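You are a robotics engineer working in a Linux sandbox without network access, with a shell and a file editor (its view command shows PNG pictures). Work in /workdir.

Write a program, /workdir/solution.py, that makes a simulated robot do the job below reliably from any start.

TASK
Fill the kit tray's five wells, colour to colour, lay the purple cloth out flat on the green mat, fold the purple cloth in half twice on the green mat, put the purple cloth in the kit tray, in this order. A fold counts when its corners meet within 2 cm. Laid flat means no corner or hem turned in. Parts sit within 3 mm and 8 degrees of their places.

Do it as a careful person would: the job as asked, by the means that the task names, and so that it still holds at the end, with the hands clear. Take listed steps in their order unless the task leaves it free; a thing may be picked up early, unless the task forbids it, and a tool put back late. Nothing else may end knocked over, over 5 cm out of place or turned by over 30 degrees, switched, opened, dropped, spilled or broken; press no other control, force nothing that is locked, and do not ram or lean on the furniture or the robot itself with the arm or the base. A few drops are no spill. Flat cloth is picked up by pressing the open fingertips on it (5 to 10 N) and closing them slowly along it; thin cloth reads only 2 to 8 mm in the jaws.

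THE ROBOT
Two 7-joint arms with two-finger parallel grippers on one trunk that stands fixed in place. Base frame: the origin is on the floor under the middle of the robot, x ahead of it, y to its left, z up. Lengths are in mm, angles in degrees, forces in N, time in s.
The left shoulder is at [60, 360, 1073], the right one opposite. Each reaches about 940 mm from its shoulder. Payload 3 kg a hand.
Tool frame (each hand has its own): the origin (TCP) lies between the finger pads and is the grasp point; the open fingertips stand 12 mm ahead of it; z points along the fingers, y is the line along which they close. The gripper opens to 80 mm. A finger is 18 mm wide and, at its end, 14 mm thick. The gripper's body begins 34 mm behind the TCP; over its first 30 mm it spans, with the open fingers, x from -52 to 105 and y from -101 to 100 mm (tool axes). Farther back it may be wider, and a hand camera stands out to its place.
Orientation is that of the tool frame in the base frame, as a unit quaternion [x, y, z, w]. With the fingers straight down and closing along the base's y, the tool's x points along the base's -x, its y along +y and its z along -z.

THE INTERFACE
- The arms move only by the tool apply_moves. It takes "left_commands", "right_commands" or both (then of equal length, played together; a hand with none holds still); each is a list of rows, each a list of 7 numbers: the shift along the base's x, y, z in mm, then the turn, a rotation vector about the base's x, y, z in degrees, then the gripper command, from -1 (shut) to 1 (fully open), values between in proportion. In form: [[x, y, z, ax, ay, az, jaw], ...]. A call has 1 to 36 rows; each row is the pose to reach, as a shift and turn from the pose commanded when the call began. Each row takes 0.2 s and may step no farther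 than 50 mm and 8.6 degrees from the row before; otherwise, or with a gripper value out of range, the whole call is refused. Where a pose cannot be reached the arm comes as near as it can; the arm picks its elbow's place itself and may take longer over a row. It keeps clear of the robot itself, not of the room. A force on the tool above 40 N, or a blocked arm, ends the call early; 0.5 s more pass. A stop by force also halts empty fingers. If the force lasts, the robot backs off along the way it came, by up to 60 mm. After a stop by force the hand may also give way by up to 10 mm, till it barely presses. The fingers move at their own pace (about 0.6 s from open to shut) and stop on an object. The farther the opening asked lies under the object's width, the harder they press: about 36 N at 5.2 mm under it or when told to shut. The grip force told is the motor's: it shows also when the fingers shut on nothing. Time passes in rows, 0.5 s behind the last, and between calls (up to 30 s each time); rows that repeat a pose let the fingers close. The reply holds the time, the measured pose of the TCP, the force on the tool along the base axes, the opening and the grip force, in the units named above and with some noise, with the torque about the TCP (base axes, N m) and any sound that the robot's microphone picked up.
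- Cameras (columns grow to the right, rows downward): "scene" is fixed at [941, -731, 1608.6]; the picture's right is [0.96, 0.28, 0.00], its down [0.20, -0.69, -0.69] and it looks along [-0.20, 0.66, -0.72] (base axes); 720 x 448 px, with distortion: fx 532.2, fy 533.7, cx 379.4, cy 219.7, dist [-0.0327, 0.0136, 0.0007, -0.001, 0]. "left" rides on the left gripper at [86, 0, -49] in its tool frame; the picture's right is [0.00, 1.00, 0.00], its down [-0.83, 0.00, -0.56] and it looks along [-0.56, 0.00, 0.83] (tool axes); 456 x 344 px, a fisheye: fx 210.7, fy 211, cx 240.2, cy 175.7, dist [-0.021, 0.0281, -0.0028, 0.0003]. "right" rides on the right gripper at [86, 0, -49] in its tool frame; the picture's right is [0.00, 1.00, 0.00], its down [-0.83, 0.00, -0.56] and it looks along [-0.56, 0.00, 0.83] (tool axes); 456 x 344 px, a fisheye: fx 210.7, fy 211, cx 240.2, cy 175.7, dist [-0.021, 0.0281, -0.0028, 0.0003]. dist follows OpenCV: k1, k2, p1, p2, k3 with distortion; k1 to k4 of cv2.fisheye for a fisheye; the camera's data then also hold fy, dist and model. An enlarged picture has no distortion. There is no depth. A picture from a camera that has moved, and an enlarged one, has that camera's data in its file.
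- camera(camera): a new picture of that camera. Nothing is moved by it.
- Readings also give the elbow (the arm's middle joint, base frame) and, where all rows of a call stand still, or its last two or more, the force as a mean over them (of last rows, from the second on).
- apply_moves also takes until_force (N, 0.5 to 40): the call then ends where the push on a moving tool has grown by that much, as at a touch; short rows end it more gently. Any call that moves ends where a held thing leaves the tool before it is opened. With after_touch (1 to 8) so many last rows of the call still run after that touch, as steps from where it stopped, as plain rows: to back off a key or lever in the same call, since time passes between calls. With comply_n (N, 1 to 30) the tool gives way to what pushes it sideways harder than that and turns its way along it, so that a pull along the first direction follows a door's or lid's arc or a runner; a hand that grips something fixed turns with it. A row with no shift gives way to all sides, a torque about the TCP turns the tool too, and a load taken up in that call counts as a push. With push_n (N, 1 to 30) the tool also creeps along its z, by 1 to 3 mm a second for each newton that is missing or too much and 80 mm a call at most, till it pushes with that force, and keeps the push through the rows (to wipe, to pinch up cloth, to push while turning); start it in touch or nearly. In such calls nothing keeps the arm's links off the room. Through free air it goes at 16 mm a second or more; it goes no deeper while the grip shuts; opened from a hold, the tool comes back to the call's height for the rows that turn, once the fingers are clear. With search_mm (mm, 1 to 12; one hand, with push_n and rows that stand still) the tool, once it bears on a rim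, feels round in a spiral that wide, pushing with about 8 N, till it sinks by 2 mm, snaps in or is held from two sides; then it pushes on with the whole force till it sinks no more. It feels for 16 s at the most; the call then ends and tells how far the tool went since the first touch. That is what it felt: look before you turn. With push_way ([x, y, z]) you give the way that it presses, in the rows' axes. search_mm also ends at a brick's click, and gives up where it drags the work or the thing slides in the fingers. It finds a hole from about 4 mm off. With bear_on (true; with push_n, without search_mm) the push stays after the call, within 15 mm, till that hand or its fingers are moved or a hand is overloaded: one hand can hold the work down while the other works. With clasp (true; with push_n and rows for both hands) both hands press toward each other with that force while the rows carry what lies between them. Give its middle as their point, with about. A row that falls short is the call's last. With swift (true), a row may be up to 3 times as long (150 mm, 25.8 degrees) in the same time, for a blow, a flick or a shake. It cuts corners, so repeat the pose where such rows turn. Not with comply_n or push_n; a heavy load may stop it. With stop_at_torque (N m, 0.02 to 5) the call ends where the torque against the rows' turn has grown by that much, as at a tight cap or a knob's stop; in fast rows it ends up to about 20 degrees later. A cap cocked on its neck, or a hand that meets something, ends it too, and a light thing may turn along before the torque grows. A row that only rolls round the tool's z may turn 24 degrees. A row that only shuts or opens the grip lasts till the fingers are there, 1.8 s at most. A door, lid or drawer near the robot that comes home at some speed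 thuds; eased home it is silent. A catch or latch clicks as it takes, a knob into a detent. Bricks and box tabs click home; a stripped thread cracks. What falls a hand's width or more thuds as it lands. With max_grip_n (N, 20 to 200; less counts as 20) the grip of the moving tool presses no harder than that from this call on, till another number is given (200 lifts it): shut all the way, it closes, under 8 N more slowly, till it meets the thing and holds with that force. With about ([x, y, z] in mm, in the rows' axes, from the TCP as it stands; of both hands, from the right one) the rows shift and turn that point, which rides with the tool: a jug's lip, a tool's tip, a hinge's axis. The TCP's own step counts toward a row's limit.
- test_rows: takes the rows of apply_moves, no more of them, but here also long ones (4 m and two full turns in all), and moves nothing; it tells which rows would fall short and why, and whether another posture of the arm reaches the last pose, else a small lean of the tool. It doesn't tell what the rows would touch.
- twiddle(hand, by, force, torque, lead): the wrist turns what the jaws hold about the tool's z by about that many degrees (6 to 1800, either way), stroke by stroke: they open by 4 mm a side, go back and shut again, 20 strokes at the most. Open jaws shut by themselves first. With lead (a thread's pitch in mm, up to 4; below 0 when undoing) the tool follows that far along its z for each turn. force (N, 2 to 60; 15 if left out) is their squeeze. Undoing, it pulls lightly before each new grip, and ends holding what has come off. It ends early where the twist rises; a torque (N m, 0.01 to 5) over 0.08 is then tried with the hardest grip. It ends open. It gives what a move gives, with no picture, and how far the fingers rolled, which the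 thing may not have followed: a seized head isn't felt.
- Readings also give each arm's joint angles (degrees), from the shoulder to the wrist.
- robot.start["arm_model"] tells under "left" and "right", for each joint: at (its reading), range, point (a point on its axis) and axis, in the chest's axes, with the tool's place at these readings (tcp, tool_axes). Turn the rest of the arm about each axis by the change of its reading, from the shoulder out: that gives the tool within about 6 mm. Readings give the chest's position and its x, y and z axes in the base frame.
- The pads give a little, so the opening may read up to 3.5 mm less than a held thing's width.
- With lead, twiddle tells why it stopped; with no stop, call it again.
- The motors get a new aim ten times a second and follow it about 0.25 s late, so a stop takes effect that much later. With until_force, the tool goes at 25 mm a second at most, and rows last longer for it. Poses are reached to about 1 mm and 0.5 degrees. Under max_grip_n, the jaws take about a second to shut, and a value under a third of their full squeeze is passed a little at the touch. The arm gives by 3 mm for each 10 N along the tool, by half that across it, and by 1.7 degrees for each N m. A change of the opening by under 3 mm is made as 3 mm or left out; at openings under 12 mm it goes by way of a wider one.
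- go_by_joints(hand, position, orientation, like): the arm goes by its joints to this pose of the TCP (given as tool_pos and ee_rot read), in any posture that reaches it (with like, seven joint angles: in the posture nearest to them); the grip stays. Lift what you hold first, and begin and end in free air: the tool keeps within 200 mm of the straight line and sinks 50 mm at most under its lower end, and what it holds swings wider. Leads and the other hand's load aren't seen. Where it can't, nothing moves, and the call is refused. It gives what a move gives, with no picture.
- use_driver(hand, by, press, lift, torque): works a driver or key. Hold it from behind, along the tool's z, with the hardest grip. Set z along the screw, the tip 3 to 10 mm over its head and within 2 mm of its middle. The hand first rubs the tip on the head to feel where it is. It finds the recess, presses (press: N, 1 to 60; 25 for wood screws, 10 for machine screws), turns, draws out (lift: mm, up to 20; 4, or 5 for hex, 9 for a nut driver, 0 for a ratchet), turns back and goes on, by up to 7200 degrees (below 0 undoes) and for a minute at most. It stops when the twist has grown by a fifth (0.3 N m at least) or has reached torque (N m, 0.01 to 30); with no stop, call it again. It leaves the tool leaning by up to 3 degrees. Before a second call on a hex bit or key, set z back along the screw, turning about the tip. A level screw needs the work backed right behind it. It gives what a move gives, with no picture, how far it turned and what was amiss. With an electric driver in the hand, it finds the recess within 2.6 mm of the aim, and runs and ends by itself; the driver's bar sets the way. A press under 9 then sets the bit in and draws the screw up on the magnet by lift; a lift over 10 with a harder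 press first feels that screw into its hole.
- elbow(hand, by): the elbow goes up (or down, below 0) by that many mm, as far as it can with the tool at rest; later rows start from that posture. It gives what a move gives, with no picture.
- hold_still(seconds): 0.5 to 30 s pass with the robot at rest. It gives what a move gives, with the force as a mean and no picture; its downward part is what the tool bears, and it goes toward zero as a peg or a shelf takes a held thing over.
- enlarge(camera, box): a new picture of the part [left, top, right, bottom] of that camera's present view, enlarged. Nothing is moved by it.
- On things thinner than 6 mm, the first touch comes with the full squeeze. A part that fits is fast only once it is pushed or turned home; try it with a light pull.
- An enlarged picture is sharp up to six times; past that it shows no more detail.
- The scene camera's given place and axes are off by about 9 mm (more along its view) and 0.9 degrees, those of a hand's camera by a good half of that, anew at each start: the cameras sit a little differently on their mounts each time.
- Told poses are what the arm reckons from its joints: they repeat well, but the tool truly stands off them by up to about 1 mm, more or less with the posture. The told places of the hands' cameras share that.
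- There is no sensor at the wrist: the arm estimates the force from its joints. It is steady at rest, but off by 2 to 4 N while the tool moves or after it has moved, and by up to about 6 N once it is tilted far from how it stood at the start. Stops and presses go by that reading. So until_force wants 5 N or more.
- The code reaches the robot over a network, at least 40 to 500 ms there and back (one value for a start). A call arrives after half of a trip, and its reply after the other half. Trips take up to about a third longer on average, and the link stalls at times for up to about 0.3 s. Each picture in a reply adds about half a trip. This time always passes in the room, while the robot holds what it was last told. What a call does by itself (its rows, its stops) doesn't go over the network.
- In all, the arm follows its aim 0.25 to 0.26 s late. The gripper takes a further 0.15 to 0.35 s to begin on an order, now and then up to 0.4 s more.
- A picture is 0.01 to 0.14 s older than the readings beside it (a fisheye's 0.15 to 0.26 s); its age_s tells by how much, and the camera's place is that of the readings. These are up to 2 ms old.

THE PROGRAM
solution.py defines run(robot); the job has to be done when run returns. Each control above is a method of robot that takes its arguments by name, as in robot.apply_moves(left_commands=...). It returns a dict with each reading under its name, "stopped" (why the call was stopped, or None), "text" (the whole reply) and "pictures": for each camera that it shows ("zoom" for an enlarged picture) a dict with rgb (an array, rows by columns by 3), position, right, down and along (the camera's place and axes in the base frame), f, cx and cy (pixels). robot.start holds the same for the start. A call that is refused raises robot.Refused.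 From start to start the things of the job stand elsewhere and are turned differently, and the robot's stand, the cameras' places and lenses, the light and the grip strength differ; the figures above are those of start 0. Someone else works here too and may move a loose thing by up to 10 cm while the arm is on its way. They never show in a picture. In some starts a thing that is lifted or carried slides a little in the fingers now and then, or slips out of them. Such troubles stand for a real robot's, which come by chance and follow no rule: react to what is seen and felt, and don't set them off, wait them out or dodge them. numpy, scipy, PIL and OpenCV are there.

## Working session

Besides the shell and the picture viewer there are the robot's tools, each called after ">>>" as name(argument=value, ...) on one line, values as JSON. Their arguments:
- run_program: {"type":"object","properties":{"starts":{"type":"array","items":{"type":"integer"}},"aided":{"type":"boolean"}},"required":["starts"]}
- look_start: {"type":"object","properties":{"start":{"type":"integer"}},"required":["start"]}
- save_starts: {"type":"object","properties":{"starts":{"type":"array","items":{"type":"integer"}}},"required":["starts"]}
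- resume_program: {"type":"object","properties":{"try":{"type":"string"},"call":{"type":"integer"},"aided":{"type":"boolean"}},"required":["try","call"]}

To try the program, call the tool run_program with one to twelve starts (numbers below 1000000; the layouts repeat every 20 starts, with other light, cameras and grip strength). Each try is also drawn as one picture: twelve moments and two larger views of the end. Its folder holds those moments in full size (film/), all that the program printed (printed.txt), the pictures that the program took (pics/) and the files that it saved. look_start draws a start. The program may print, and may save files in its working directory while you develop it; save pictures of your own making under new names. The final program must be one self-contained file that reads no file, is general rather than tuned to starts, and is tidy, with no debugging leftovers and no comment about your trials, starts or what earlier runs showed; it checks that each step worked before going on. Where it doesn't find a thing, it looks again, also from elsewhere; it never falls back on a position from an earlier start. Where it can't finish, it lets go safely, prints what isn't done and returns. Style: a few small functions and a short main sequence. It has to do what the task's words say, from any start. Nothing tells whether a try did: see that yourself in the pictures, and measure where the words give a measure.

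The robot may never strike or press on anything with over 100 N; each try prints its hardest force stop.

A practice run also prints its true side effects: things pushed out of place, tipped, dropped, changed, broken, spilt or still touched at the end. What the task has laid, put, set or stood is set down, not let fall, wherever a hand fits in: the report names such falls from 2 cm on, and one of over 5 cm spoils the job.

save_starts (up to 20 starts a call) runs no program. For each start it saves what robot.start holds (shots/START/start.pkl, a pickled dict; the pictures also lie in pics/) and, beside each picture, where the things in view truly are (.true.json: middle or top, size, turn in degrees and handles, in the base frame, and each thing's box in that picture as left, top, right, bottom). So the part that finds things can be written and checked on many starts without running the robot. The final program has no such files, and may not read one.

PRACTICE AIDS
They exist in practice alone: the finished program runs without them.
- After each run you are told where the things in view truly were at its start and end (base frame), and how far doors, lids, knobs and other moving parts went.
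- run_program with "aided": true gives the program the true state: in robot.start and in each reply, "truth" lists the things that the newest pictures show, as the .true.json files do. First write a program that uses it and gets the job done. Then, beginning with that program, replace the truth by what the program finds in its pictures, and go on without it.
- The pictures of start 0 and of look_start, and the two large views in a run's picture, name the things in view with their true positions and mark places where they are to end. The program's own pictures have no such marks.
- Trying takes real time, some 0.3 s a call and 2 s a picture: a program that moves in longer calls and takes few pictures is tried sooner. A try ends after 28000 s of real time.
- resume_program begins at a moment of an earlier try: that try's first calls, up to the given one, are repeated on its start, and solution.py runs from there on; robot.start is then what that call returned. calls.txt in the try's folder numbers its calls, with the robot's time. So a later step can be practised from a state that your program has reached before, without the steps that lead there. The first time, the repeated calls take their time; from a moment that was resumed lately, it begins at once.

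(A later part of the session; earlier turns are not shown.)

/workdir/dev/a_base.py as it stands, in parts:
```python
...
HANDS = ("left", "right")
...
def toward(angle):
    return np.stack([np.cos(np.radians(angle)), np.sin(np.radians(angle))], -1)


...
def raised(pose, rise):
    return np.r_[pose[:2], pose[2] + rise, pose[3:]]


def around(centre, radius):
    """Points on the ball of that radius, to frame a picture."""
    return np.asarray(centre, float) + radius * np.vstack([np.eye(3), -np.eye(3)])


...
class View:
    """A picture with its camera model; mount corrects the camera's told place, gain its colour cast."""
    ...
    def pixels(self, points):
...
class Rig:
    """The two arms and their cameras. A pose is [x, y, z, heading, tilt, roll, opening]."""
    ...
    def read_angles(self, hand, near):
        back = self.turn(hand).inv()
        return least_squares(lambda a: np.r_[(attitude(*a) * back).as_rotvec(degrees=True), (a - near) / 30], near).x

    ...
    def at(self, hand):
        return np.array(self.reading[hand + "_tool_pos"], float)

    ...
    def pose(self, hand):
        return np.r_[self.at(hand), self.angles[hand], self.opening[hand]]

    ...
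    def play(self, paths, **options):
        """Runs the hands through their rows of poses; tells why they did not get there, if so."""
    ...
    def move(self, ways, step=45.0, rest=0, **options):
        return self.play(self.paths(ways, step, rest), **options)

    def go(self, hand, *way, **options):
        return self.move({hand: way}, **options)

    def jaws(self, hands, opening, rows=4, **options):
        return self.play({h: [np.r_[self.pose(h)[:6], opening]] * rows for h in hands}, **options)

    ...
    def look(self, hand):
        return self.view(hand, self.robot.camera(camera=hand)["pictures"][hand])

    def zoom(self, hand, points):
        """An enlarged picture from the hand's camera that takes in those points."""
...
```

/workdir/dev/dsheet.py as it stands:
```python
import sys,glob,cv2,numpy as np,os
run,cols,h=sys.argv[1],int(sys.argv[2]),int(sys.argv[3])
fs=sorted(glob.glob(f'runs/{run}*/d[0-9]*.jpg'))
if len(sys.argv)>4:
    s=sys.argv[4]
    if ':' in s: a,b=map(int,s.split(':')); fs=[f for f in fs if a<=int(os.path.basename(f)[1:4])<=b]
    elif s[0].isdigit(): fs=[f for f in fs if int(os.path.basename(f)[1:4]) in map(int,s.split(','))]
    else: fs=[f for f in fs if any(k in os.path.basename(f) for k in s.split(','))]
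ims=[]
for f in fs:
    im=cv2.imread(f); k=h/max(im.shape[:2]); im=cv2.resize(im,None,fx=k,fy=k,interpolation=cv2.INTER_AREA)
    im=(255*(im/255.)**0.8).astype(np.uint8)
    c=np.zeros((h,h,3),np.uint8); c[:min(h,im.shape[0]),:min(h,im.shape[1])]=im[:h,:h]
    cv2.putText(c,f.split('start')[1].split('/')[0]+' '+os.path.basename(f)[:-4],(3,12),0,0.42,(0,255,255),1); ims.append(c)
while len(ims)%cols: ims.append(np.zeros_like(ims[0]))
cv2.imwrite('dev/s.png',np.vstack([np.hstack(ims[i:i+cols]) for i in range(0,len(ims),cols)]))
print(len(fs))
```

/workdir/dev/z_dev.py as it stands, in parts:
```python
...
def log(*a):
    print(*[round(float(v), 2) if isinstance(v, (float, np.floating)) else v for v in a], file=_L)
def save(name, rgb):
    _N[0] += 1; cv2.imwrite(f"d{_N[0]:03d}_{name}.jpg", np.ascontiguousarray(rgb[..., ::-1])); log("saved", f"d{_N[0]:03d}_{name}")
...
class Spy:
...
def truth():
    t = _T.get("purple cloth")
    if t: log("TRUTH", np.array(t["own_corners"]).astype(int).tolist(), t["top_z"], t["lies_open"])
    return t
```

```bash
cd /workdir && cat >> dev/z_dev.py <<'E'
def resume(robot, mount=None, table=740.5, rolls=(180, -180)):
    spy = Spy(robot)
    st = dict(robot.start)
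    pics = {h: spy.camera(camera=h)["pictures"][h] for h in HANDS}
    st.update(pictures=pics, arm_model={"left": {"point": [[60, 360, 0]]}, "right": {"point": [[60, -360, 0]]}})
    if "left_tool_pos" not in st: st.update(spy.hold_still(seconds=0.5)); st["pictures"] = pics
    st.setdefault("chest position", [0.2, 0.1, 1072.9])
    spy.start = st
    rig = Rig(spy)
    for h, roll in zip(HANDS, rolls):
        rig.angles[h] = rig.read_angles(h, np.array([0., 20, roll]))
    for h, m in (mount or {}).items(): rig.mount[h] = np.array(m, float)
    rig.table = table
    log("resumed", {h: rig.pose(h) for h in HANDS})
    return rig
_SC = {}
def snap(rig, name, centre=None, r=220, up=60):
    "scene-camera enlargement around a place"
    if "pic" not in _SC: _SC["pic"] = rig.robot.camera(camera="scene")["pictures"]["scene"]
    v = View(_SC["pic"], np.zeros(6), 1)
    if centre is None: centre = np.mean(_T["purple cloth"]["own_corners"], 0)
    pts = np.array([[centre[0] + a * r, centre[1] + b * r, 740 + c] for a in (-1, 1) for b in (-1, 1) for c in (0, up)])
    px = v.pixels(pts); lo = np.clip(px.min(0), 0, v.size - 30); hi = np.clip(px.max(0), lo + 30, v.size)
    rep = rig.robot.enlarge(camera="scene", box=[int(x) for x in (*lo, *hi)])
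    save(name, np.array(rep["pictures"]["zoom"]["rgb"])); return truth()
def hsnap(rig, hand, name, centre=None, r=60):
    v = rig.look(hand) if centre is None else rig.zoom(hand, around(centre, r))
    save(name, np.array(v.pic["rgb"])); return v
def corners():
    return np.array(_T["purple cloth"]["own_corners"], float)
E
cat > dev/c_try.py <<'E'

def tip_drop(tilt):
    return 12 * np.cos(np.radians(tilt)) + 9 * abs(np.sin(np.radians(tilt)))

def pinch_pose(rig, hand, spot, heading, tilt, roll, opening):
    back = 12 * np.sin(np.radians(tilt)) - min(9, tilt * 0.6) * np.cos(np.radians(tilt))
    return np.r_[np.array(spot[:2]) - back * toward(heading), rig.table + tip_drop(tilt), heading, tilt, roll, opening]

def pinch(rig, poses, force=7):
    rig.move({h: [raised(p, 50), raised(p, 12)] for h, p in poses.items()}, step=35, rest=1)
    for h, p in poses.items():
        rig.go(h, raised(p, -6)[:3], step=5, until_force=5)
    now = {h: rig.pose(h) for h in poses}
    rows = int(max(p[6] for p in now.values()) / 4)
    rig.play({h: [np.r_[p[:6], w] for w in np.r_[np.linspace(p[6], 0, rows + 1), 0, 0, 0]] for h, p in now.items()}, push_n=force, push_way=[0, 0, -1], max_grip_n=200)
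E
cat > dev/m.py <<'E'
def run(robot):
    rig = resume(robot, {"right": [-0.85, 3.86, -9.58, -0.41, -0.13, -0.04]})
    rig.go("right", [700, -340, 1000, 0, 34, -180, 80], rest=1)
    hsnap(rig, "right", "over", [790, -350, 740], 170)
    snap(rig, "s0", [760, -330])
    c = corners()
    p = pinch_pose(rig, "right", c[3][:2] + 20 * toward(-60), 0, 0, -180 + 30, 30)
    pinch(rig, {"right": p})
    hsnap(rig, "right", "pinch", rig.at("right"), 45)
    rig.go("right", rig.at("right") + [0, 0, 25], step=15, rest=2)
    hsnap(rig, "right", "lift", rig.at("right"), 60)
    snap(rig, "s1", rig.at("right"), 80)
    rig.go("right", [600, -255, 775], [590, -252, 757], step=20, rest=1)
    snap(rig, "s2", rig.at("right"), 80)
    rig.jaws(["right"], 35)
    rig.go("right", rig.at("right") + [0, 0, 60], [660, -340, 1000, 0, 34, -180, 80], rest=1)
    hsnap(rig, "right", "over", [730, -330, 740], 190)
    snap(rig, "s3", [730, -330])
E
cat > dev/mk.sh <<'E'
cd /workdir; cat dev/a_base.py dev/b_parts.py ${1:-dev/c_try.py} dev/z_dev.py ${2:-dev/m.py} > solution.py && python3 -c "import ast;ast.parse(open('solution.py').read())"; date
E
sh dev/mk.sh
```

```text
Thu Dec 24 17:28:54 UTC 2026
```

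>>> resume_program(try="008_start0", call=130, aided=true)

```text
start 0: the program ran to its end; ended at 227 s after 19 calls; force stops 0; side effects: none; picture: runs/009_start0/film.png
truly, at the start (base frame, mm): air bulb middle [661.0, -312.0, 784.0], turned -93.0 degrees; pocket spray middle [574.0, -82.0, 790.0], turned -85.0 degrees; gel pot middle [602.0, -9.0, 763.0], turned -107.0 degrees; key brush middle [567.0, -243.0, 781.0], turned -90.0 degrees; lens pen middle [606.0, -135.0, 773.0], turned -105.0 degrees; purple cloth middle [796.0, -354.0, 760.0], its own corners [[742.0, -428.0, 742.0], [810.0, -381.0, 741.0], [921.0, -359.0, 741.0], [690.0, -273.0, 741.0]], 31% lying open; green mat top [885.0, 360.0, 740.0], turned -90.0 degrees; kit tray top [745.0, -110.0, 744.0], turned -90.0 degrees; kit tray middle [776.0, -110.0, 753.0], turned -90.0 degrees; portable drive middle [660.0, -510.0, 748.0], turned -86.0 degrees
truly, at the end (base frame, mm): air bulb middle [871.0, -35.0, 788.0], turned -46.0 degrees; pocket spray middle [871.0, -82.0, 794.0], turned -65.0 degrees; gel pot middle [872.0, -123.0, 767.0], turned -28.0 degrees; key brush middle [871.0, -164.0, 785.0], turned -50.0 degrees; lens pen middle [871.0, -196.0, 777.0], turned -117.0 degrees; purple cloth middle [737.0, -332.0, 754.0], its own corners [[738.0, -435.0, 746.0], [778.0, -376.0, 741.0], [874.0, -217.0, 741.0], [580.0, -235.0, 741.0]], 50% lying open; green mat top [885.0, 360.0, 740.0], turned -90.0 degrees; kit tray top [745.0, -110.0, 744.0], turned -90.0 degrees; portable drive middle [660.0, -510.0, 748.0], turned -86.0 degrees; usb hub middle [800.0, -510.0, 749.0], turned -95.0 degrees; flat mailing box left front ear middle [643.0, -601.0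, 741.0], turned to -0.0 degrees (shut 90.0, open 0.0); kit tray middle [776.0, -110.0, 753.0], turned -90.0 degrees; flat mailing box left side middle [740.0, -601.0, 741.0], turned to 0.0 degrees (shut 90.0, open 0.0); flat mailing box left back ear middle [834.0, -601.0, 741.0], turned to 0.0 degrees (shut 90.0, open 0.0); blue t-shirt middle [804.0, 554.0, 786.0], its own corners (two of the hem, then the upper outer ends) [[902.0, 510.0, 742.0], [870.0, 529.0, 741.0], [901.0, 593.0, 770.0], [900.0, 579.0, 744.0]], the middle of its top edge [745.0, 575.0, 819.0], 12% lying open
truly, parts that move: flat mailing box left back ear turns from 90 (shut) to 0 (open) degrees: 0 at the start, 0 to 0 on the way, 0 at the end; flat mailing box left front ear turns from 90 (shut) to 0 (open) degrees: -0 at the start, -0 to -0 on the way, -0 at the end; flat mailing box left side turns from 90 (shut) to 0 (open) degrees: 0 at the start, 0 to 0 on the way, 0 at the end; flat mailing box left lid wing turns from 90 (shut) to 0 (open) degrees: 0 at the start, 0 to 0 on the way, 0 at the end; flat mailing box front wall turns from 90 (shut) to 0 (open) degrees: -0 at the start, -0 to -0 on the way, -0 at the end; flat mailing box inner wall turns from 90 (shut) to 0 (open) degrees: 0 at the start, 0 to 0 on the way, 0 at the end; flat mailing box wall top turns from 90 (shut) to 0 (open) degrees: -0 at the start, -0 to -0 on the way, -0 at the end
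```

```bash
cd /workdir; python3 dev/dsheet.py 009 4 450; cut -c1-200 runs/009_start0/log.txt
```

```text
8
resumed {'left': array([ 499.9 ,  380.3 , 1059.8 ,   -0.  ,   33.92,  180.  ,   80.  ]), 'right': array([ 649.5 , -249.7 , 1000.2 ,    9.44,   34.05, -180.88,   79.8 ])}
#3 t=202.7 (2s) apply_moves  r:[700.2, -341.2, 999.8] F[1.1, 0.3, 2.0] w79.8 g0.2 q[-67, 32, 69, 122, -72, 25, -127]  
saved d001_over
saved d002_s0
TRUTH [[742, -428, 742], [810, -381, 741], [921, -359, 741], [690, -273, 741]] 803.0 0.31
#7 t=206.3 (3s) apply_moves  r:[699.8, -289.6, 764.3] F[1.1, -0.8, 0.8] w29.8 g0.0 q[-37, 59, 49, 99, -58, 50, -111]  
#8 t=207.9 (3s) apply_moves {'until_force': 5} r:[700.4, -289.6, 754.2] F[-0.7, -0.9, 1.8] w29.8 g0.0 q[-36, 60, 48, 98, -59, 49, -110] stopped in row 5 (right hand): the force on the tool changed by 
#9 t=217.5 (27s) apply_moves {'push_n': 7, 'push_way': [0, 0, -1], 'max_grip_n': 200} r:[701.2, -289.5, 754.0] F[0.1, 1.4, 6.5] w2.1 g15.1 q[-36, 60, 47, 98, -58, 48, -111]  
saved d003_pinch
#11 t=219.1 (5s) apply_moves  r:[700.1, -290.5, 775.3] F[-1.6, 0.0, -0.3] w2.0 g15.4 q[-37, 58, 49, 99, -57, 50, -111]  
saved d004_lift
saved d005_s1
TRUTH [[742, -428, 742], [810, -381, 741], [922, -357, 741], [692, -283, 744]] 803.0 0.29
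#14 t=222.0 (10s) apply_moves  r:[589.7, -251.3, 757.5] F[0.5, -0.5, 0.5] w2.0 g14.8 q[-41, 50, 49, 121, -63, 40, -97]  
saved d006_s2
TRUTH [[738, -435, 746], [778, -376, 741], [874, -217, 741], [583, -236, 741]] 791.0 0.49
#16 t=223.5 (3s) apply_moves  r:[589.7, -251.6, 757.2] F[0.1, -0.7, 0.1] w35.0 g0.0 q[-41, 50, 49, 121, -63, 39, -97]  
#17 t=226.7 (4s) apply_moves  r:[660.1, -340.5, 1000.3] F[0.5, -0.3, 1.7] w78.2 g0.1 q[-75, 25, 74, 129, -71, 20, -125]  
saved d007_over
saved d008_s3
TRUTH [[738, -435, 746], [778, -376, 741], [874, -217, 741], [580, -235, 741]] 790.0 0.5
```

View /workdir/dev/s.png

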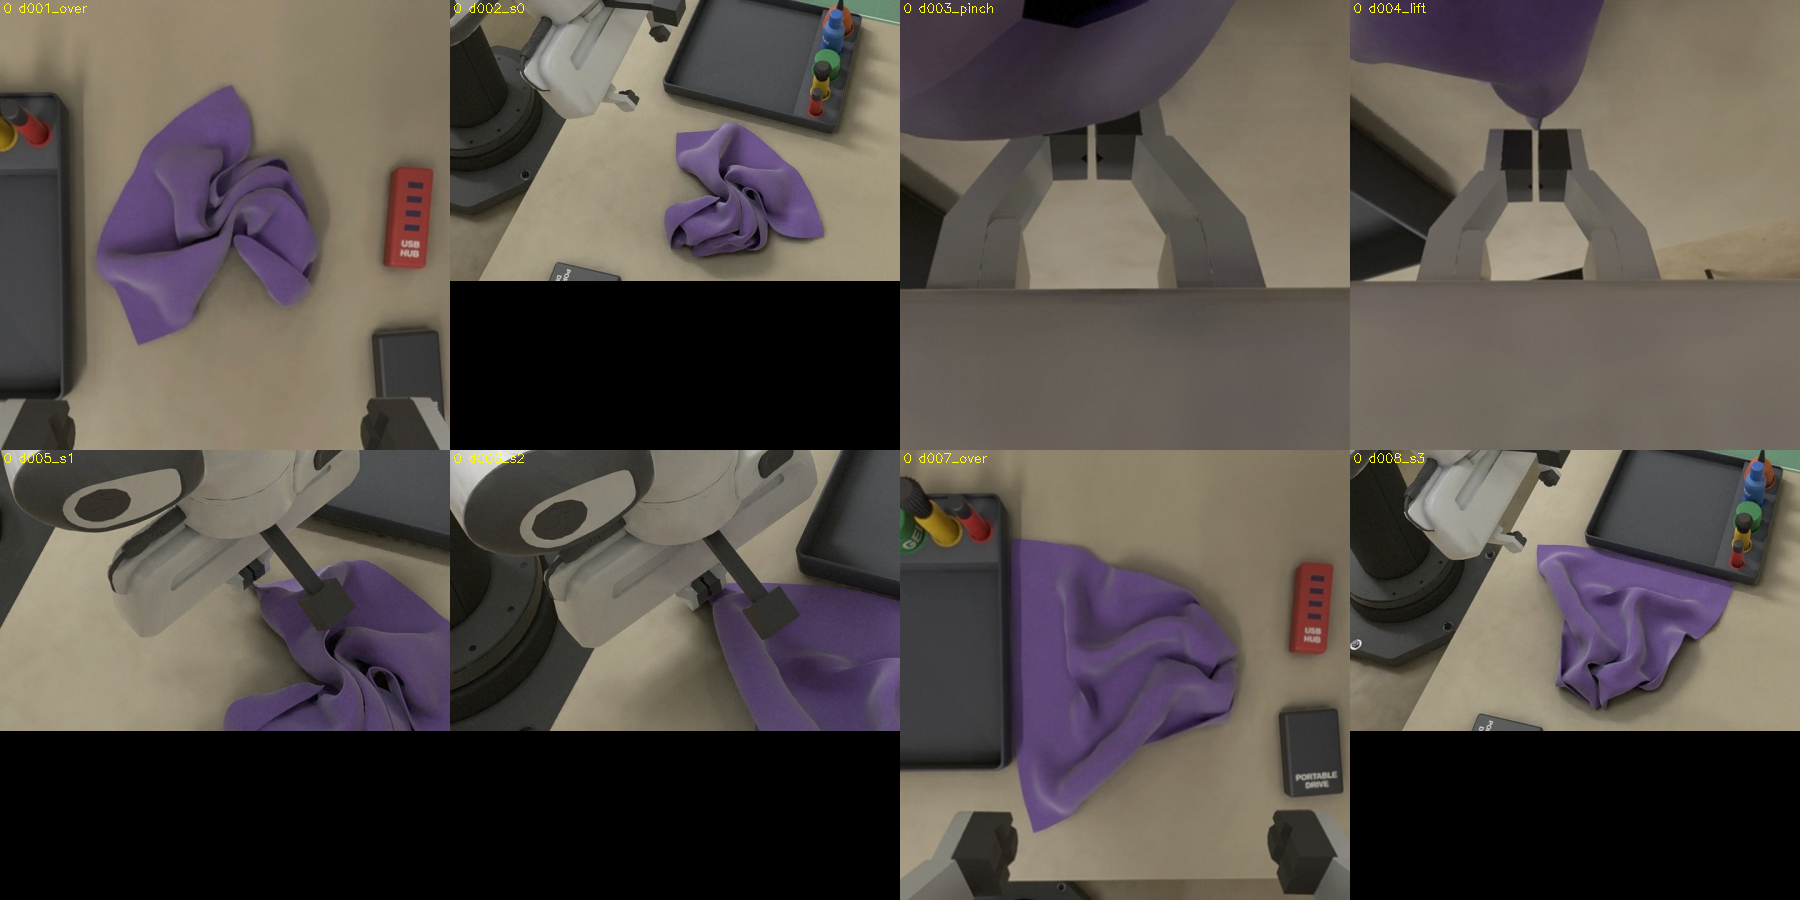

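```bash
cd /workdir && cat > dev/m.py <<'E'
def run(robot):
    rig = resume(robot, {"right": [-0.85, 3.86, -9.58, -0.41, -0.13, -0.04]})
    snap(rig, "s0", [760, -330])
    c = corners()
    p = pinch_pose(rig, "right", c[3][:2] + 20 * toward(-60), 0, 0, -180 + 30, 30)
    pinch(rig, {"right": p})
    rig.go("right", [720, -300, 900], [720, -320, 1200, 10, 20, -170], step=30, rest=3)
    snap(rig, "hang", rig.at("right"), 150, 450)
    rig.go("left", [500, 380, 1060, 0, 34, 180], rest=1)
    rig.go("right", [660, -100, 1210, 25, 30], [820, 90, 1200, 30, 45], step=30, rest=3)
    snap(rig, "hang", rig.at("right"), 150, 450)
    rig.go("right", [810, 100, 1150], [720, 190, 950, 40, 38], [620, 280, 810, 48, 35], [565, 330, 760, 53, 32], step=25, rest=2)
    snap(rig, "laid", [720, 200])
    rig.jaws(["right"], 35)
    rig.go("right", rig.at("right") + [-10, -10, 60], [560, -200, 1000, 10, 34, -180, 80])
    rig.go("left", [640, 210, 1040, 0, 34, 180, 80], rest=1)
    hsnap(rig, "left", "over", [730, 200, 740], 230)
    snap(rig, "s3", [730, 200])
E
sh dev/mk.sh
```

```text
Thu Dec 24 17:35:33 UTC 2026
```

>>> resume_program(try="008_start0", call=130, aided=true)

```text
start 0: the program ran to its end; ended at 236 s after 19 calls; force stops 0; side effects: none; picture: runs/010_start0/film.png
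truly, at the start (base frame, mm): air bulb middle [661.0, -312.0, 784.0], turned -93.0 degrees; pocket spray middle [574.0, -82.0, 790.0], turned -85.0 degrees; gel pot middle [602.0, -9.0, 763.0], turned -107.0 degrees; key brush middle [567.0, -243.0, 781.0], turned -90.0 degrees; lens pen middle [606.0, -135.0, 773.0], turned -105.0 degrees; purple cloth middle [796.0, -354.0, 760.0], its own corners [[742.0, -428.0, 742.0], [810.0, -381.0, 741.0], [921.0, -359.0, 741.0], [690.0, -273.0, 741.0]], 31% lying open; green mat top [885.0, 360.0, 740.0], turned -90.0 degrees; kit tray top [745.0, -110.0, 744.0], turned -90.0 degrees; kit tray middle [776.0, -110.0, 753.0], turned -90.0 degrees; portable drive middle [660.0, -510.0, 748.0], turned -86.0 degrees
truly, at the end (base frame, mm): air bulb middle [871.0, -35.0, 788.0], turned -46.0 degrees; pocket spray middle [871.0, -82.0, 794.0], turned -65.0 degrees; gel pot middle [872.0, -123.0, 767.0], turned -28.0 degrees; key brush middle [871.0, -164.0, 785.0], turned -50.0 degrees; lens pen middle [871.0, -196.0, 777.0], turned -117.0 degrees; purple cloth middle [712.0, 237.0, 751.0], its own corners [[721.0, 142.0, 760.0], [816.0, 189.0, 741.0], [730.0, 163.0, 741.0], [578.0, 319.0, 747.0]], 35% lying open; green mat top [885.0, 360.0, 740.0], turned -90.0 degrees; kit tray top [745.0, -110.0, 744.0], turned -90.0 degrees; kit tray middle [776.0, -110.0, 753.0], turned -90.0 degrees; portable drive middle [660.0, -510.0, 748.0], turned -86.0 degrees
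truly, parts that move: flat mailing box left front ear turns from 90 (shut) to 0 (open) degrees: -0 at the start, -0 to -0 on the way, -0 at the end; flat mailing box left side turns from 90 (shut) to 0 (open) degrees: 0 at the start, 0 to 0 on the way, 0 at the end; flat mailing box left back ear turns from 90 (shut) to 0 (open) degrees: 0 at the start, 0 to 0 on the way, 0 at the end; flat mailing box left lid wing turns from 90 (shut) to 0 (open) degrees: 0 at the start, 0 to 0 on the way, 0 at the end
```

```bash
cd /workdir; python3 dev/dsheet.py 010 3 500; cut -c1-200 runs/010_start0/log.txt | grep -v saved
```

```text
6
resumed {'left': array([ 499.9 ,  380.3 , 1059.8 ,   -0.  ,   33.92,  180.  ,   80.  ]), 'right': array([ 649.5 , -249.7 , 1000.2 ,    9.44,   34.05, -180.88,   79.8 ])}
TRUTH [[742, -428, 742], [810, -381, 741], [921, -359, 741], [690, -273, 741]] 803.0 0.31
#5 t=204.8 (3s) apply_moves  r:[700.4, -290.9, 764.3] F[1.4, 0.2, 0.6] w29.8 g0.1 q[-37, 59, 48, 99, -57, 49, -111]  
#6 t=206.4 (3s) apply_moves {'until_force': 5} r:[699.9, -290.8, 754.4] F[1.0, -0.4, 1.7] w29.8 g0.1 q[-36, 60, 47, 99, -58, 48, -111] stopped in row 5 (right hand): the force on the tool changed by a
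#7 t=210.8 (10s) apply_moves {'push_n': 7, 'push_way': [0, 0, -1], 'max_grip_n': 200} r:[700.9, -290.1, 753.8] F[0.2, -0.4, 6.6] w1.8 g36.0 q[-36, 60, 47, 98, -58, 48, -111]  
#8 t=215.4 (15s) apply_moves  r:[718.9, -320.7, 1196.9] F[0.3, 0.7, -0.1] w1.6 g36.6 q[-67, 34, 89, 96, -40, 65, -153]  
TRUTH [[716, -378, 947], [771, -256, 822], [689, -311, 913], [712, -312, 1172]] 1190.0 0.15
#10 t=216.6 (2s) apply_moves  l:[499.9, 380.5, 1059.8] F[0.2, 1.8, -1.9] w80.0 g0.0 q[18, -31, -27, 161, -33, 15, -159]  
#11 t=221.4 (13s) apply_moves  r:[820.0, 90.1, 1200.0] F[2.3, 1.1, -1.2] w1.6 g35.8 q[6, 57, 58, 45, -58, 49, -151]  
TRUTH [[838, 35, 959], [840, 166, 834], [790, 83, 924], [819, 102, 1177]] 1202.0 0.14
#13 t=227.5 (21s) apply_moves  r:[564.9, 329.7, 760.2] F[0.8, 0.0, -0.1] w1.6 g35.7 q[30, 85, 45, 50, -71, 31, -140]  
TRUTH [[720, 143, 759], [816, 189, 741], [730, 163, 741], [573, 321, 741]] 789.0 0.35
#15 t=229.0 (3s) apply_moves  r:[564.9, 329.6, 760.2] F[1.2, 0.4, -0.9] w34.6 g0.1 q[30, 85, 45, 50, -71, 30, -141]  
#16 t=233.5 (6s) apply_moves  r:[560.1, -199.2, 999.8] F[1.3, -0.4, 0.6] w79.8 g0.0 q[-21, -6, 38, 150, -13, 0, -158]  
#17 t=235.7 (3s) apply_moves  l:[639.4, 209.5, 1040.0] F[-2.2, 0.0, -1.3] w80.0 g0.0 q[25, 1, -13, 133, -30, 13, -139]  
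TRUTH [[721, 142, 760], [816, 189, 741], [730, 163, 741], [578, 319, 747]] 786.0 0.35
```

View /workdir/dev/s.png

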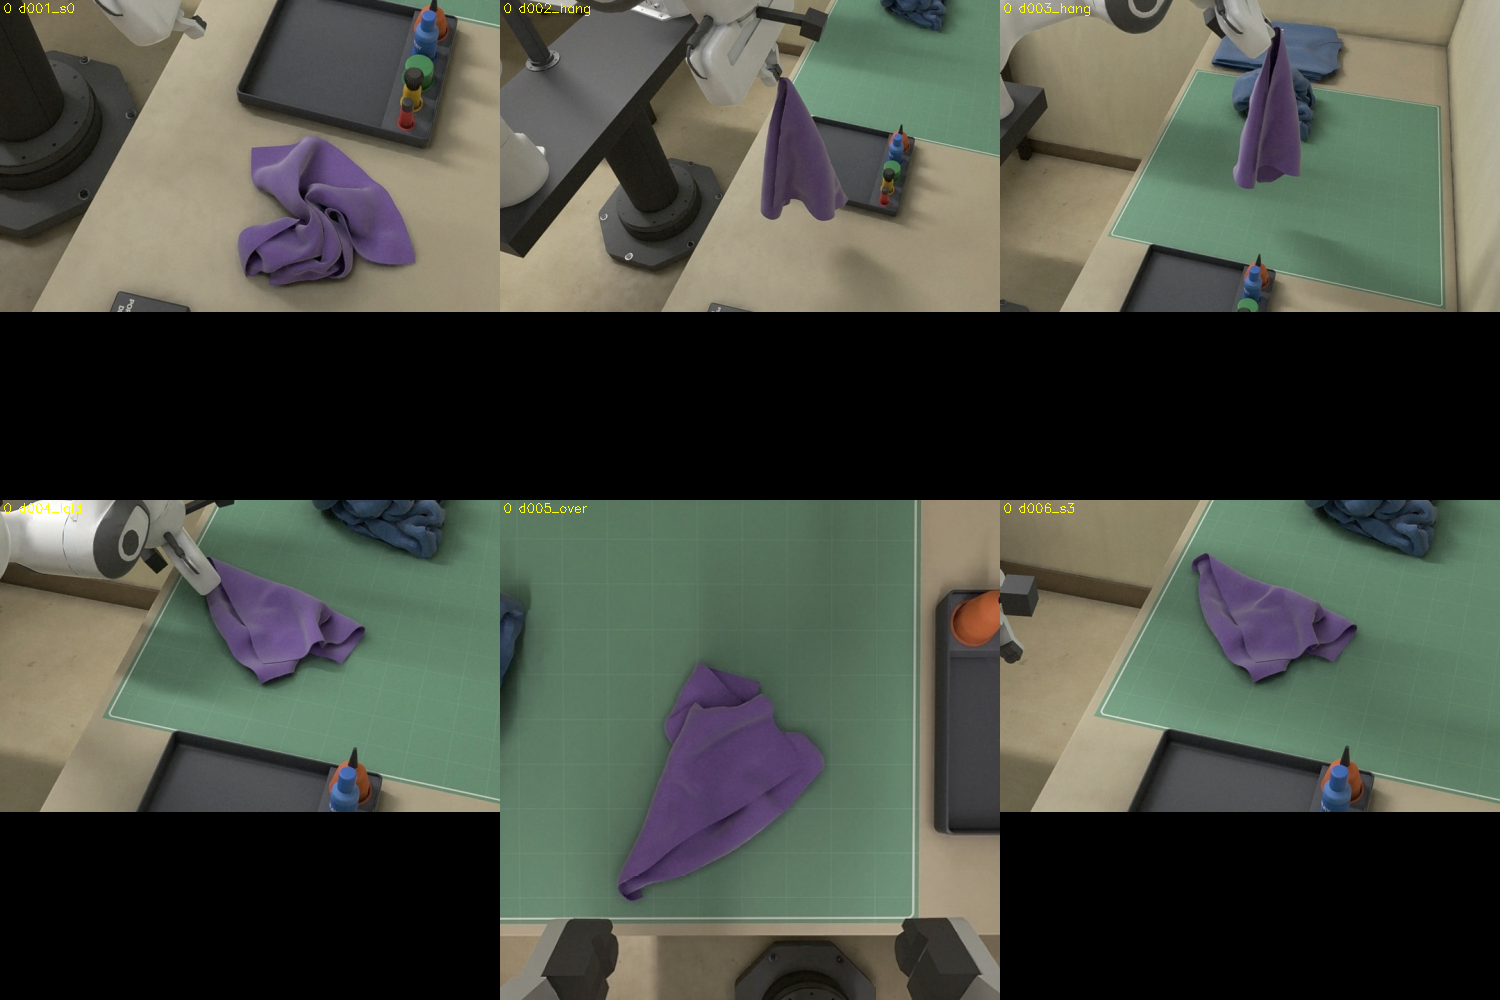

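```bash
cd /workdir && cat > dev/m.py <<'E'
def run(robot):
    rig = resume(robot, {"right": [-0.85, 3.86, -9.58, -0.41, -0.13, -0.04]})
    snap(rig, "s0", [760, -330])
    c = corners()
    p = pinch_pose(rig, "right", c[3][:2] + 14 * toward(-35), -10, 15, -180 + 25, 20)
    pinch(rig, {"right": p})
    rig.go("right", rig.at("right") + [-5, 0, 20], [610, -300, 772], [595, -300, 757], step=20, rest=1)
    snap(rig, "s2", rig.at("right"), 80)
    rig.jaws(["right"], 25)
    rig.go("right", rig.at("right") + [0, 0, 60], [680, -340, 1000, 0, 34, -180, 80], rest=1)
    hsnap(rig, "right", "over", [730, -330, 740], 190)
    snap(rig, "s3", [730, -330])
E
sh dev/mk.sh; cat > dev/v.sh <<'E'
cd /workdir; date; r=$(ls runs | tail -1); python3 dev/dsheet.py $r ${1:-3} ${2:-450} $3; grep -v saved runs/$r/log.txt | sed 's/apply_moves//; s/stopped in row.*changed by.*/TOUCH/; s/.push_way.*200.//' | cut -c1-${4:-230}; cat runs/$r/printed.txt | tail -8
E
```

```text
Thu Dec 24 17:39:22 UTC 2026
```

>>> resume_program(try="008_start0", call=130, aided=true)

```text
start 0: the program ran to its end; ended at 216 s after 13 calls; force stops 0; side effects: none; picture: runs/011_start0/film.png
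truly, at the start (base frame, mm): air bulb middle [661.0, -312.0, 784.0], turned -93.0 degrees; pocket spray middle [574.0, -82.0, 790.0], turned -85.0 degrees; gel pot middle [602.0, -9.0, 763.0], turned -107.0 degrees; key brush middle [567.0, -243.0, 781.0], turned -90.0 degrees; lens pen middle [606.0, -135.0, 773.0], turned -105.0 degrees; purple cloth middle [796.0, -354.0, 760.0], its own corners [[742.0, -428.0, 742.0], [810.0, -381.0, 741.0], [921.0, -359.0, 741.0], [690.0, -273.0, 741.0]], 31% lying open; green mat top [885.0, 360.0, 740.0], turned -90.0 degrees; kit tray top [745.0, -110.0, 744.0], turned -90.0 degrees; kit tray middle [776.0, -110.0, 753.0], turned -90.0 degrees; portable drive middle [660.0, -510.0, 748.0], turned -86.0 degrees
truly, at the end (base frame, mm): air bulb middle [871.0, -35.0, 788.0], turned -46.0 degrees; pocket spray middle [871.0, -82.0, 794.0], turned -65.0 degrees; gel pot middle [872.0, -123.0, 767.0], turned -28.0 degrees; key brush middle [871.0, -164.0, 785.0], turned -50.0 degrees; lens pen middle [871.0, -196.0, 777.0], turned -117.0 degrees; purple cloth middle [796.0, -354.0, 760.0], its own corners [[742.0, -428.0, 742.0], [810.0, -381.0, 741.0], [921.0, -359.0, 741.0], [691.0, -269.0, 741.0]], 31% lying open; green mat top [885.0, 360.0, 740.0], turned -90.0 degrees; kit tray top [745.0, -110.0, 744.0], turned -90.0 degrees; portable drive middle [660.0, -510.0, 748.0], turned -86.0 degrees; usb hub middle [800.0, -510.0, 749.0], turned -95.0 degrees; kit tray middle [776.0, -110.0, 753.0], turned -90.0 degrees; flat mailing box left front ear middle [643.0, -601.0, 741.0], turned to -0.0 degrees (shut 90.0, open 0.0); flat mailing box left side middle [740.0, -601.0, 741.0], turned to 0.0 degrees (shut 90.0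, open 0.0); flat mailing box left back ear middle [834.0, -601.0, 741.0], turned to 0.0 degrees (shut 90.0, open 0.0); blue t-shirt middle [804.0, 554.0, 786.0], its own corners (two of the hem, then the upper outer ends) [[902.0, 510.0, 742.0], [870.0, 529.0, 741.0], [901.0, 593.0, 770.0], [900.0, 579.0, 744.0]], the middle of its top edge [745.0, 575.0, 819.0], 12% lying open; flat mailing box left lid wing middle [926.0, -611.0, 741.0], turned to 0.0 degrees (shut 90.0, open 0.0)
truly, parts that move: flat mailing box left front ear turns from 90 (shut) to 0 (open) degrees: -0 at the start, -0 to -0 on the way, -0 at the end; flat mailing box left side turns from 90 (shut) to 0 (open) degrees: 0 at the start, 0 to 0 on the way, 0 at the end; flat mailing box left back ear turns from 90 (shut) to 0 (open) degrees: 0 at the start, 0 to 0 on the way, 0 at the end; flat mailing box left lid wing turns from 90 (shut) to 0 (open) degrees: 0 at the start, 0 to 0 on the way, 0 at the end; flat mailing box inner wall turns from 90 (shut) to 0 (open) degrees: 0 at the start, 0 to 0 on the way, 0 at the end; flat mailing box wall top turns from 90 (shut) to 0 (open) degrees: -0 at the start, -0 to -0 on the way, -0 at the end
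```

```bash
sh /workdir/dev/v.sh 4 450
```

```text
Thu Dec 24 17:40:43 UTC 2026
4
resumed {'left': array([ 499.9 ,  380.3 , 1059.8 ,   -0.  ,   33.92,  180.  ,   80.  ]), 'right': array([ 649.5 , -249.7 , 1000.2 ,    9.44,   34.05, -180.88,   79.8 ])}
TRUTH [[742, -428, 742], [810, -381, 741], [921, -359, 741], [690, -273, 741]] 803.0 0.31
#5 t=204.3 (4s)   r:[707.1, -282.6, 766.4] F[0.3, -0.2, 0.0] w19.9 g0.1 q[-36, 56, 45, 105, -77, 36, -89]  
#6 t=205.9 (3s)  {'until_force': 5} r:[707.1, -281.5, 757.1] F[1.7, -0.4, 2.5] w19.8 g0.1 q[-35, 57, 44, 104, -78, 36, -88] TOUCH
#7 t=208.5 (7s)  {'push_n': 7,  r:[707.4, -282.5, 755.5] F[-0.4, -0.8, 7.0] w0.0 g28.0 q[-35, 57, 44, 104, -77, 36, -89]  
#8 t=211.1 (4s)   r:[594.8, -300.2, 755.6] F[2.2, -0.5, 1.8] w0.0 g27.6 q[-42, 45, 42, 125, -89, 27, -73]  
TRUTH [[742, -428, 742], [810, -381, 741], [921, -359, 741], [691, -269, 741]] 803.0 0.31
#10 t=212.7 (1s)   r:[595.3, -297.4, 756.9] F[3.4, 3.7, 6.0] w24.2 g0.1 q[-42, 45, 42, 125, -89, 27, -73]  
#11 t=215.7 (4s)   r:[679.2, -342.6, 997.9] F[0.6, -0.1, 1.0] w78.0 g0.1 q[-68, 26, 68, 126, -69, 20, -127]  
TRUTH [[742, -428, 742], [810, -381, 741], [921, -359, 741], [691, -269, 741]] 803.0 0.31
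```

View /workdir/dev/s.png

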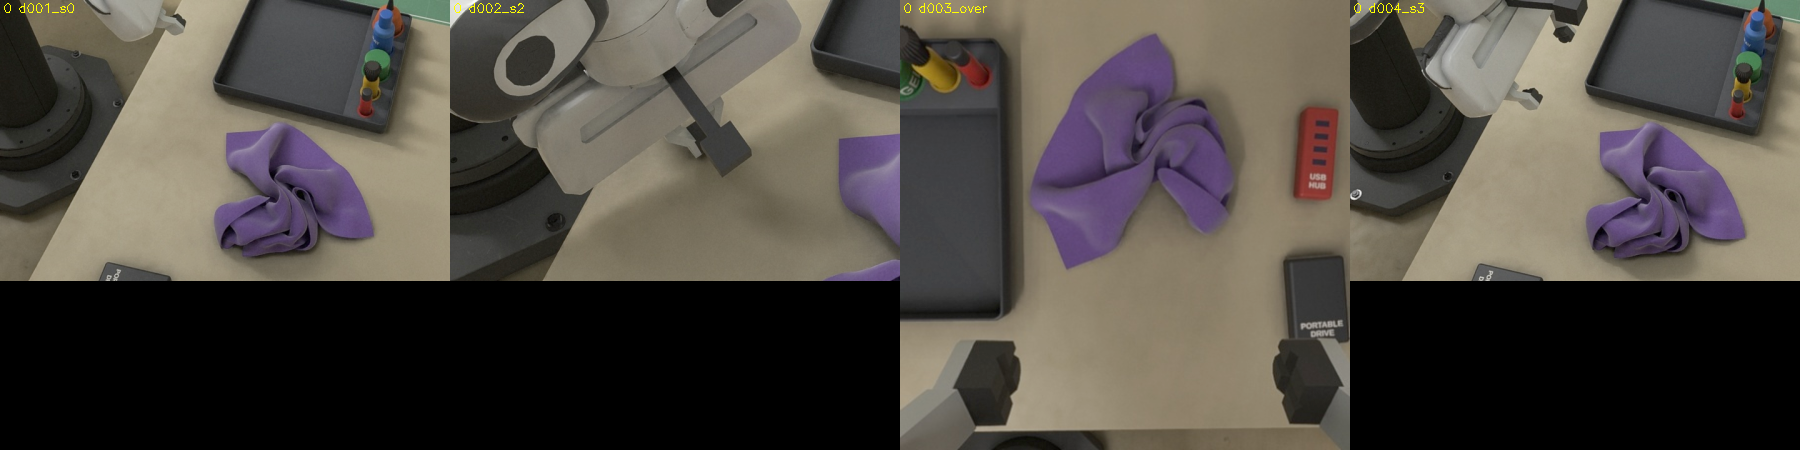

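```bash
cd /workdir && sed -i 's/14 \* toward(-35), -10, 15, -180 + 25, 20)/22 * toward(-35), -10, 15, -180 + 25, 32)/; s/\[595, -300, 757\]/[595, -300, 760]/' dev/m.py && python3 - <<'E'
p='/workdir/dev/c_try.py'; s=open(p).read()
s=s.replace("return 12 * np.cos(np.radians(tilt)) + 9 * abs","return 12.5 * np.cos(np.radians(tilt)) + 9 * abs")
open(p,'w').write(s)
E
sh dev/mk.sh
```

```text
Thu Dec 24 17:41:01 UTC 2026
```

>>> resume_program(try="008_start0", call=130, aided=true)

```text
start 0: the program ran to its end; ended at 217 s after 13 calls; force stops 0; side effects: none; picture: runs/012_start0/film.png
truly, at the start (base frame, mm): air bulb middle [661.0, -312.0, 784.0], turned -93.0 degrees; pocket spray middle [574.0, -82.0, 790.0], turned -85.0 degrees; gel pot middle [602.0, -9.0, 763.0], turned -107.0 degrees; key brush middle [567.0, -243.0, 781.0], turned -90.0 degrees; lens pen middle [606.0, -135.0, 773.0], turned -105.0 degrees; purple cloth middle [796.0, -354.0, 760.0], its own corners [[742.0, -428.0, 742.0], [810.0, -381.0, 741.0], [921.0, -359.0, 741.0], [690.0, -273.0, 741.0]], 31% lying open; green mat top [885.0, 360.0, 740.0], turned -90.0 degrees; kit tray top [745.0, -110.0, 744.0], turned -90.0 degrees; kit tray middle [776.0, -110.0, 753.0], turned -90.0 degrees; portable drive middle [660.0, -510.0, 748.0], turned -86.0 degrees
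truly, at the end (base frame, mm): air bulb middle [871.0, -35.0, 788.0], turned -46.0 degrees; pocket spray middle [871.0, -82.0, 794.0], turned -65.0 degrees; gel pot middle [872.0, -123.0, 767.0], turned -28.0 degrees; key brush middle [871.0, -164.0, 785.0], turned -50.0 degrees; lens pen middle [871.0, -196.0, 777.0], turned -117.0 degrees; purple cloth middle [796.0, -353.0, 760.0], its own corners [[742.0, -429.0, 742.0], [810.0, -381.0, 741.0], [921.0, -359.0, 741.0], [693.0, -266.0, 741.0]], 31% lying open; green mat top [885.0, 360.0, 740.0], turned -90.0 degrees; kit tray top [745.0, -110.0, 744.0], turned -90.0 degrees; portable drive middle [660.0, -510.0, 748.0], turned -86.0 degrees; usb hub middle [800.0, -510.0, 749.0], turned -95.0 degrees; kit tray middle [776.0, -110.0, 753.0], turned -90.0 degrees; flat mailing box left front ear middle [643.0, -601.0, 741.0], turned to -0.0 degrees (shut 90.0, open 0.0); flat mailing box left side middle [740.0, -601.0, 741.0], turned to 0.0 degrees (shut 90.0, open 0.0); flat mailing box left back ear middle [834.0, -601.0, 741.0], turned to 0.0 degrees (shut 90.0, open 0.0); blue t-shirt middle [804.0, 554.0, 786.0], its own corners (two of the hem, then the upper outer ends) [[902.0, 510.0, 742.0], [870.0, 529.0, 741.0], [901.0, 593.0, 770.0], [900.0, 579.0, 744.0]], the middle of its top edge [745.0, 575.0, 819.0], 12% lying open; flat mailing box left lid wing middle [926.0, -611.0, 741.0], turned to 0.0 degrees (shut 90.0, open 0.0)
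truly, parts that move: flat mailing box left front ear turns from 90 (shut) to 0 (open) degrees: -0 at the start, -0 to -0 on the way, -0 at the end; flat mailing box left side turns from 90 (shut) to 0 (open) degrees: 0 at the start, 0 to 0 on the way, 0 at the end; flat mailing box left back ear turns from 90 (shut) to 0 (open) degrees: 0 at the start, 0 to 0 on the way, 0 at the end; flat mailing box left lid wing turns from 90 (shut) to 0 (open) degrees: 0 at the start, 0 to 0 on the way, 0 at the end; flat mailing box inner wall turns from 90 (shut) to 0 (open) degrees: 0 at the start, 0 to 0 on the way, 0 at the end; flat mailing box wall top turns from 90 (shut) to 0 (open) degrees: -0 at the start, -0 to -0 on the way, -0 at the end
```

```bash
sh /workdir/dev/v.sh 4 450; tail -3 /workdir/runs/012_start0/calls.txt
```

```text
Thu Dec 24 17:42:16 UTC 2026
4
resumed {'left': array([ 499.9 ,  380.3 , 1059.8 ,   -0.  ,   33.92,  180.  ,   80.  ]), 'right': array([ 649.5 , -249.7 , 1000.2 ,    9.44,   34.05, -180.88,   79.8 ])}
TRUTH [[742, -428, 742], [810, -381, 741], [921, -359, 741], [690, -273, 741]] 803.0 0.31
#5 t=204.3 (4s)   r:[713.5, -287.0, 766.7] F[0.0, 0.2, 0.2] w31.8 g0.1 q[-37, 57, 45, 104, -76, 36, -90]  
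#6 t=206.0 (4s)  {'until_force': 5} r:[713.7, -286.3, 757.7] F[1.2, -0.2, 1.8] w31.8 g0.1 q[-36, 58, 44, 103, -77, 36, -89] TOUCH
#7 t=210.0 (11s)  {'push_n': 7,  r:[713.9, -287.0, 755.4] F[-1.5, -0.9, 6.7] w0.0 g28.0 q[-35, 58, 44, 103, -77, 36, -89]  
#8 t=212.6 (4s)   r:[595.2, -299.9, 758.1] F[0.7, -0.3, 0.8] w0.0 g27.6 q[-43, 45, 42, 125, -88, 27, -74]  
TRUTH [[742, -429, 742], [810, -381, 741], [921, -359, 741], [693, -266, 741]] 803.0 0.31
#10 t=214.1 (1s)   r:[595.0, -299.8, 758.0] F[0.4, -0.6, 1.2] w25.0 g0.0 q[-43, 45, 42, 126, -89, 27, -73]  
#11 t=217.1 (3s)   r:[680.1, -340.2, 1000.7] F[0.9, -0.1, 0.4] w80.0 g0.1 q[-69, 27, 69, 126, -69, 21, -127]  
TRUTH [[742, -429, 742], [810, -381, 741], [921, -359, 741], [693, -266, 741]] 803.0 0.31
141 217.1 s apply_moves
142 217.2 s enlarge
143 217.4 s enlarge
```

View /workdir/dev/s.png

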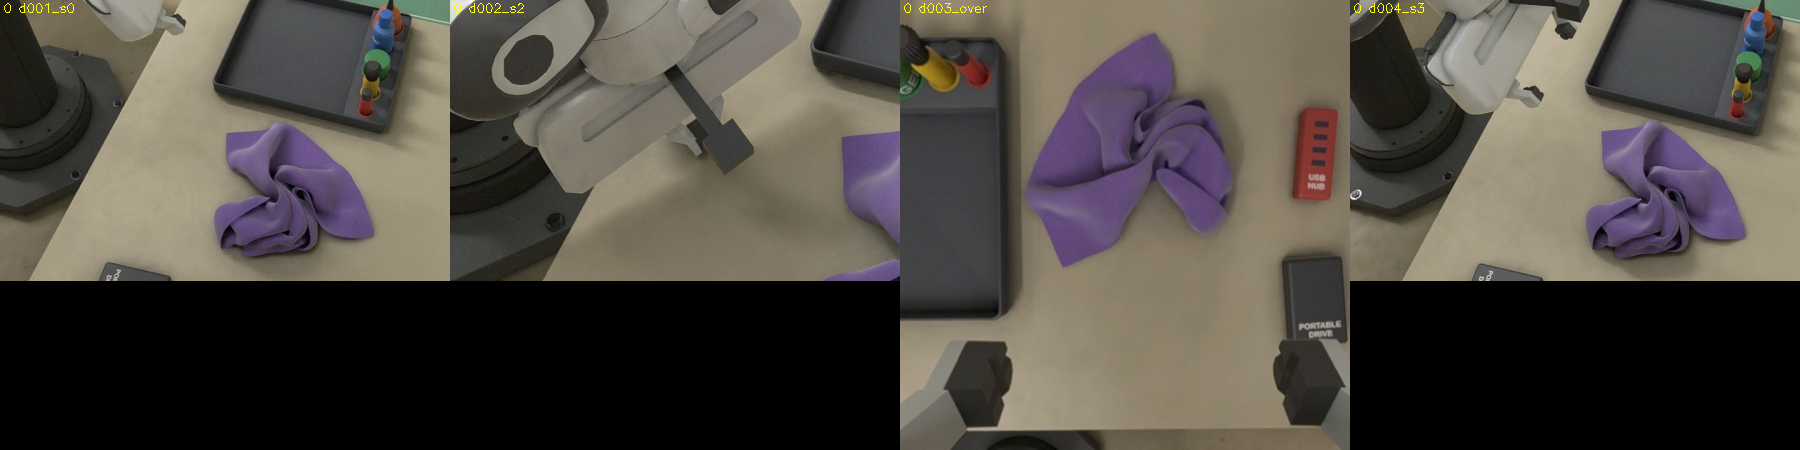

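```bash
cd /workdir && sed -i 's/22 \* toward(-35), -10, 15, -180 + 25, 32)/15 * toward(-35), -35, 15, -180, 20)/' dev/m.py && sh dev/mk.sh
```

```text
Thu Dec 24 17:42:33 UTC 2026
```

>>> resume_program(try="008_start0", call=130, aided=true)

```text
start 0: the program ran to its end; ended at 218 s after 13 calls; force stops 0; side effects: none; picture: runs/013_start0/film.png
truly, at the start (base frame, mm): air bulb middle [661.0, -312.0, 784.0], turned -93.0 degrees; pocket spray middle [574.0, -82.0, 790.0], turned -85.0 degrees; gel pot middle [602.0, -9.0, 763.0], turned -107.0 degrees; key brush middle [567.0, -243.0, 781.0], turned -90.0 degrees; lens pen middle [606.0, -135.0, 773.0], turned -105.0 degrees; purple cloth middle [796.0, -354.0, 760.0], its own corners [[742.0, -428.0, 742.0], [810.0, -381.0, 741.0], [921.0, -359.0, 741.0], [690.0, -273.0, 741.0]], 31% lying open; green mat top [885.0, 360.0, 740.0], turned -90.0 degrees; kit tray top [745.0, -110.0, 744.0], turned -90.0 degrees; kit tray middle [776.0, -110.0, 753.0], turned -90.0 degrees; portable drive middle [660.0, -510.0, 748.0], turned -86.0 degrees
truly, at the end (base frame, mm): air bulb middle [871.0, -35.0, 788.0], turned -46.0 degrees; pocket spray middle [871.0, -82.0, 794.0], turned -65.0 degrees; gel pot middle [872.0, -123.0, 767.0], turned -28.0 degrees; key brush middle [871.0, -164.0, 785.0], turned -50.0 degrees; lens pen middle [871.0, -196.0, 777.0], turned -117.0 degrees; purple cloth middle [795.0, -353.0, 760.0], its own corners [[742.0, -429.0, 742.0], [810.0, -381.0, 741.0], [922.0, -356.0, 741.0], [683.0, -276.0, 741.0]], 31% lying open; green mat top [885.0, 360.0, 740.0], turned -90.0 degrees; kit tray top [745.0, -110.0, 744.0], turned -90.0 degrees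; portable drive middle [660.0, -510.0, 748.0], turned -86.0 degrees; usb hub middle [800.0, -510.0, 749.0], turned -95.0 degrees; kit tray middle [776.0, -110.0, 753.0], turned -90.0 degrees; flat mailing box left front ear middle [643.0, -601.0, 741.0], turned to -0.0 degrees (shut 90.0, open 0.0); flat mailing box left side middle [740.0, -601.0, 741.0], turned to 0.0 degrees (shut 90.0, open 0.0); flat mailing box left back ear middle [834.0, -601.0, 741.0], turned to 0.0 degrees (shut 90.0, open 0.0); blue t-shirt middle [804.0, 554.0, 786.0], its own corners (two of the hem, then the upper outer ends) [[902.0, 510.0, 742.0], [870.0, 529.0, 741.0], [901.0, 593.0, 770.0], [900.0, 579.0, 744.0]], the middle of its top edge [745.0, 575.0, 819.0], 12% lying open; flat mailing box left lid wing middle [926.0, -611.0, 741.0], turned to 0.0 degrees (shut 90.0, open 0.0)
truly, parts that move: flat mailing box left front ear turns from 90 (shut) to 0 (open) degrees: -0 at the start, -0 to -0 on the way, -0 at the end; flat mailing box left side turns from 90 (shut) to 0 (open) degrees: 0 at the start, 0 to 0 on the way, 0 at the end; flat mailing box left back ear turns from 90 (shut) to 0 (open) degrees: 0 at the start, 0 to 0 on the way, 0 at the end; flat mailing box left lid wing turns from 90 (shut) to 0 (open) degrees: 0 at the start, 0 to 0 on the way, 0 at the end; flat mailing box inner wall turns from 90 (shut) to 0 (open) degrees: 0 at the start, 0 to 0 on the way, 0 at the end; flat mailing box wall top turns from 90 (shut) to 0 (open) degrees: -0 at the start, -0 to -0 on the way, -0 at the end
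```

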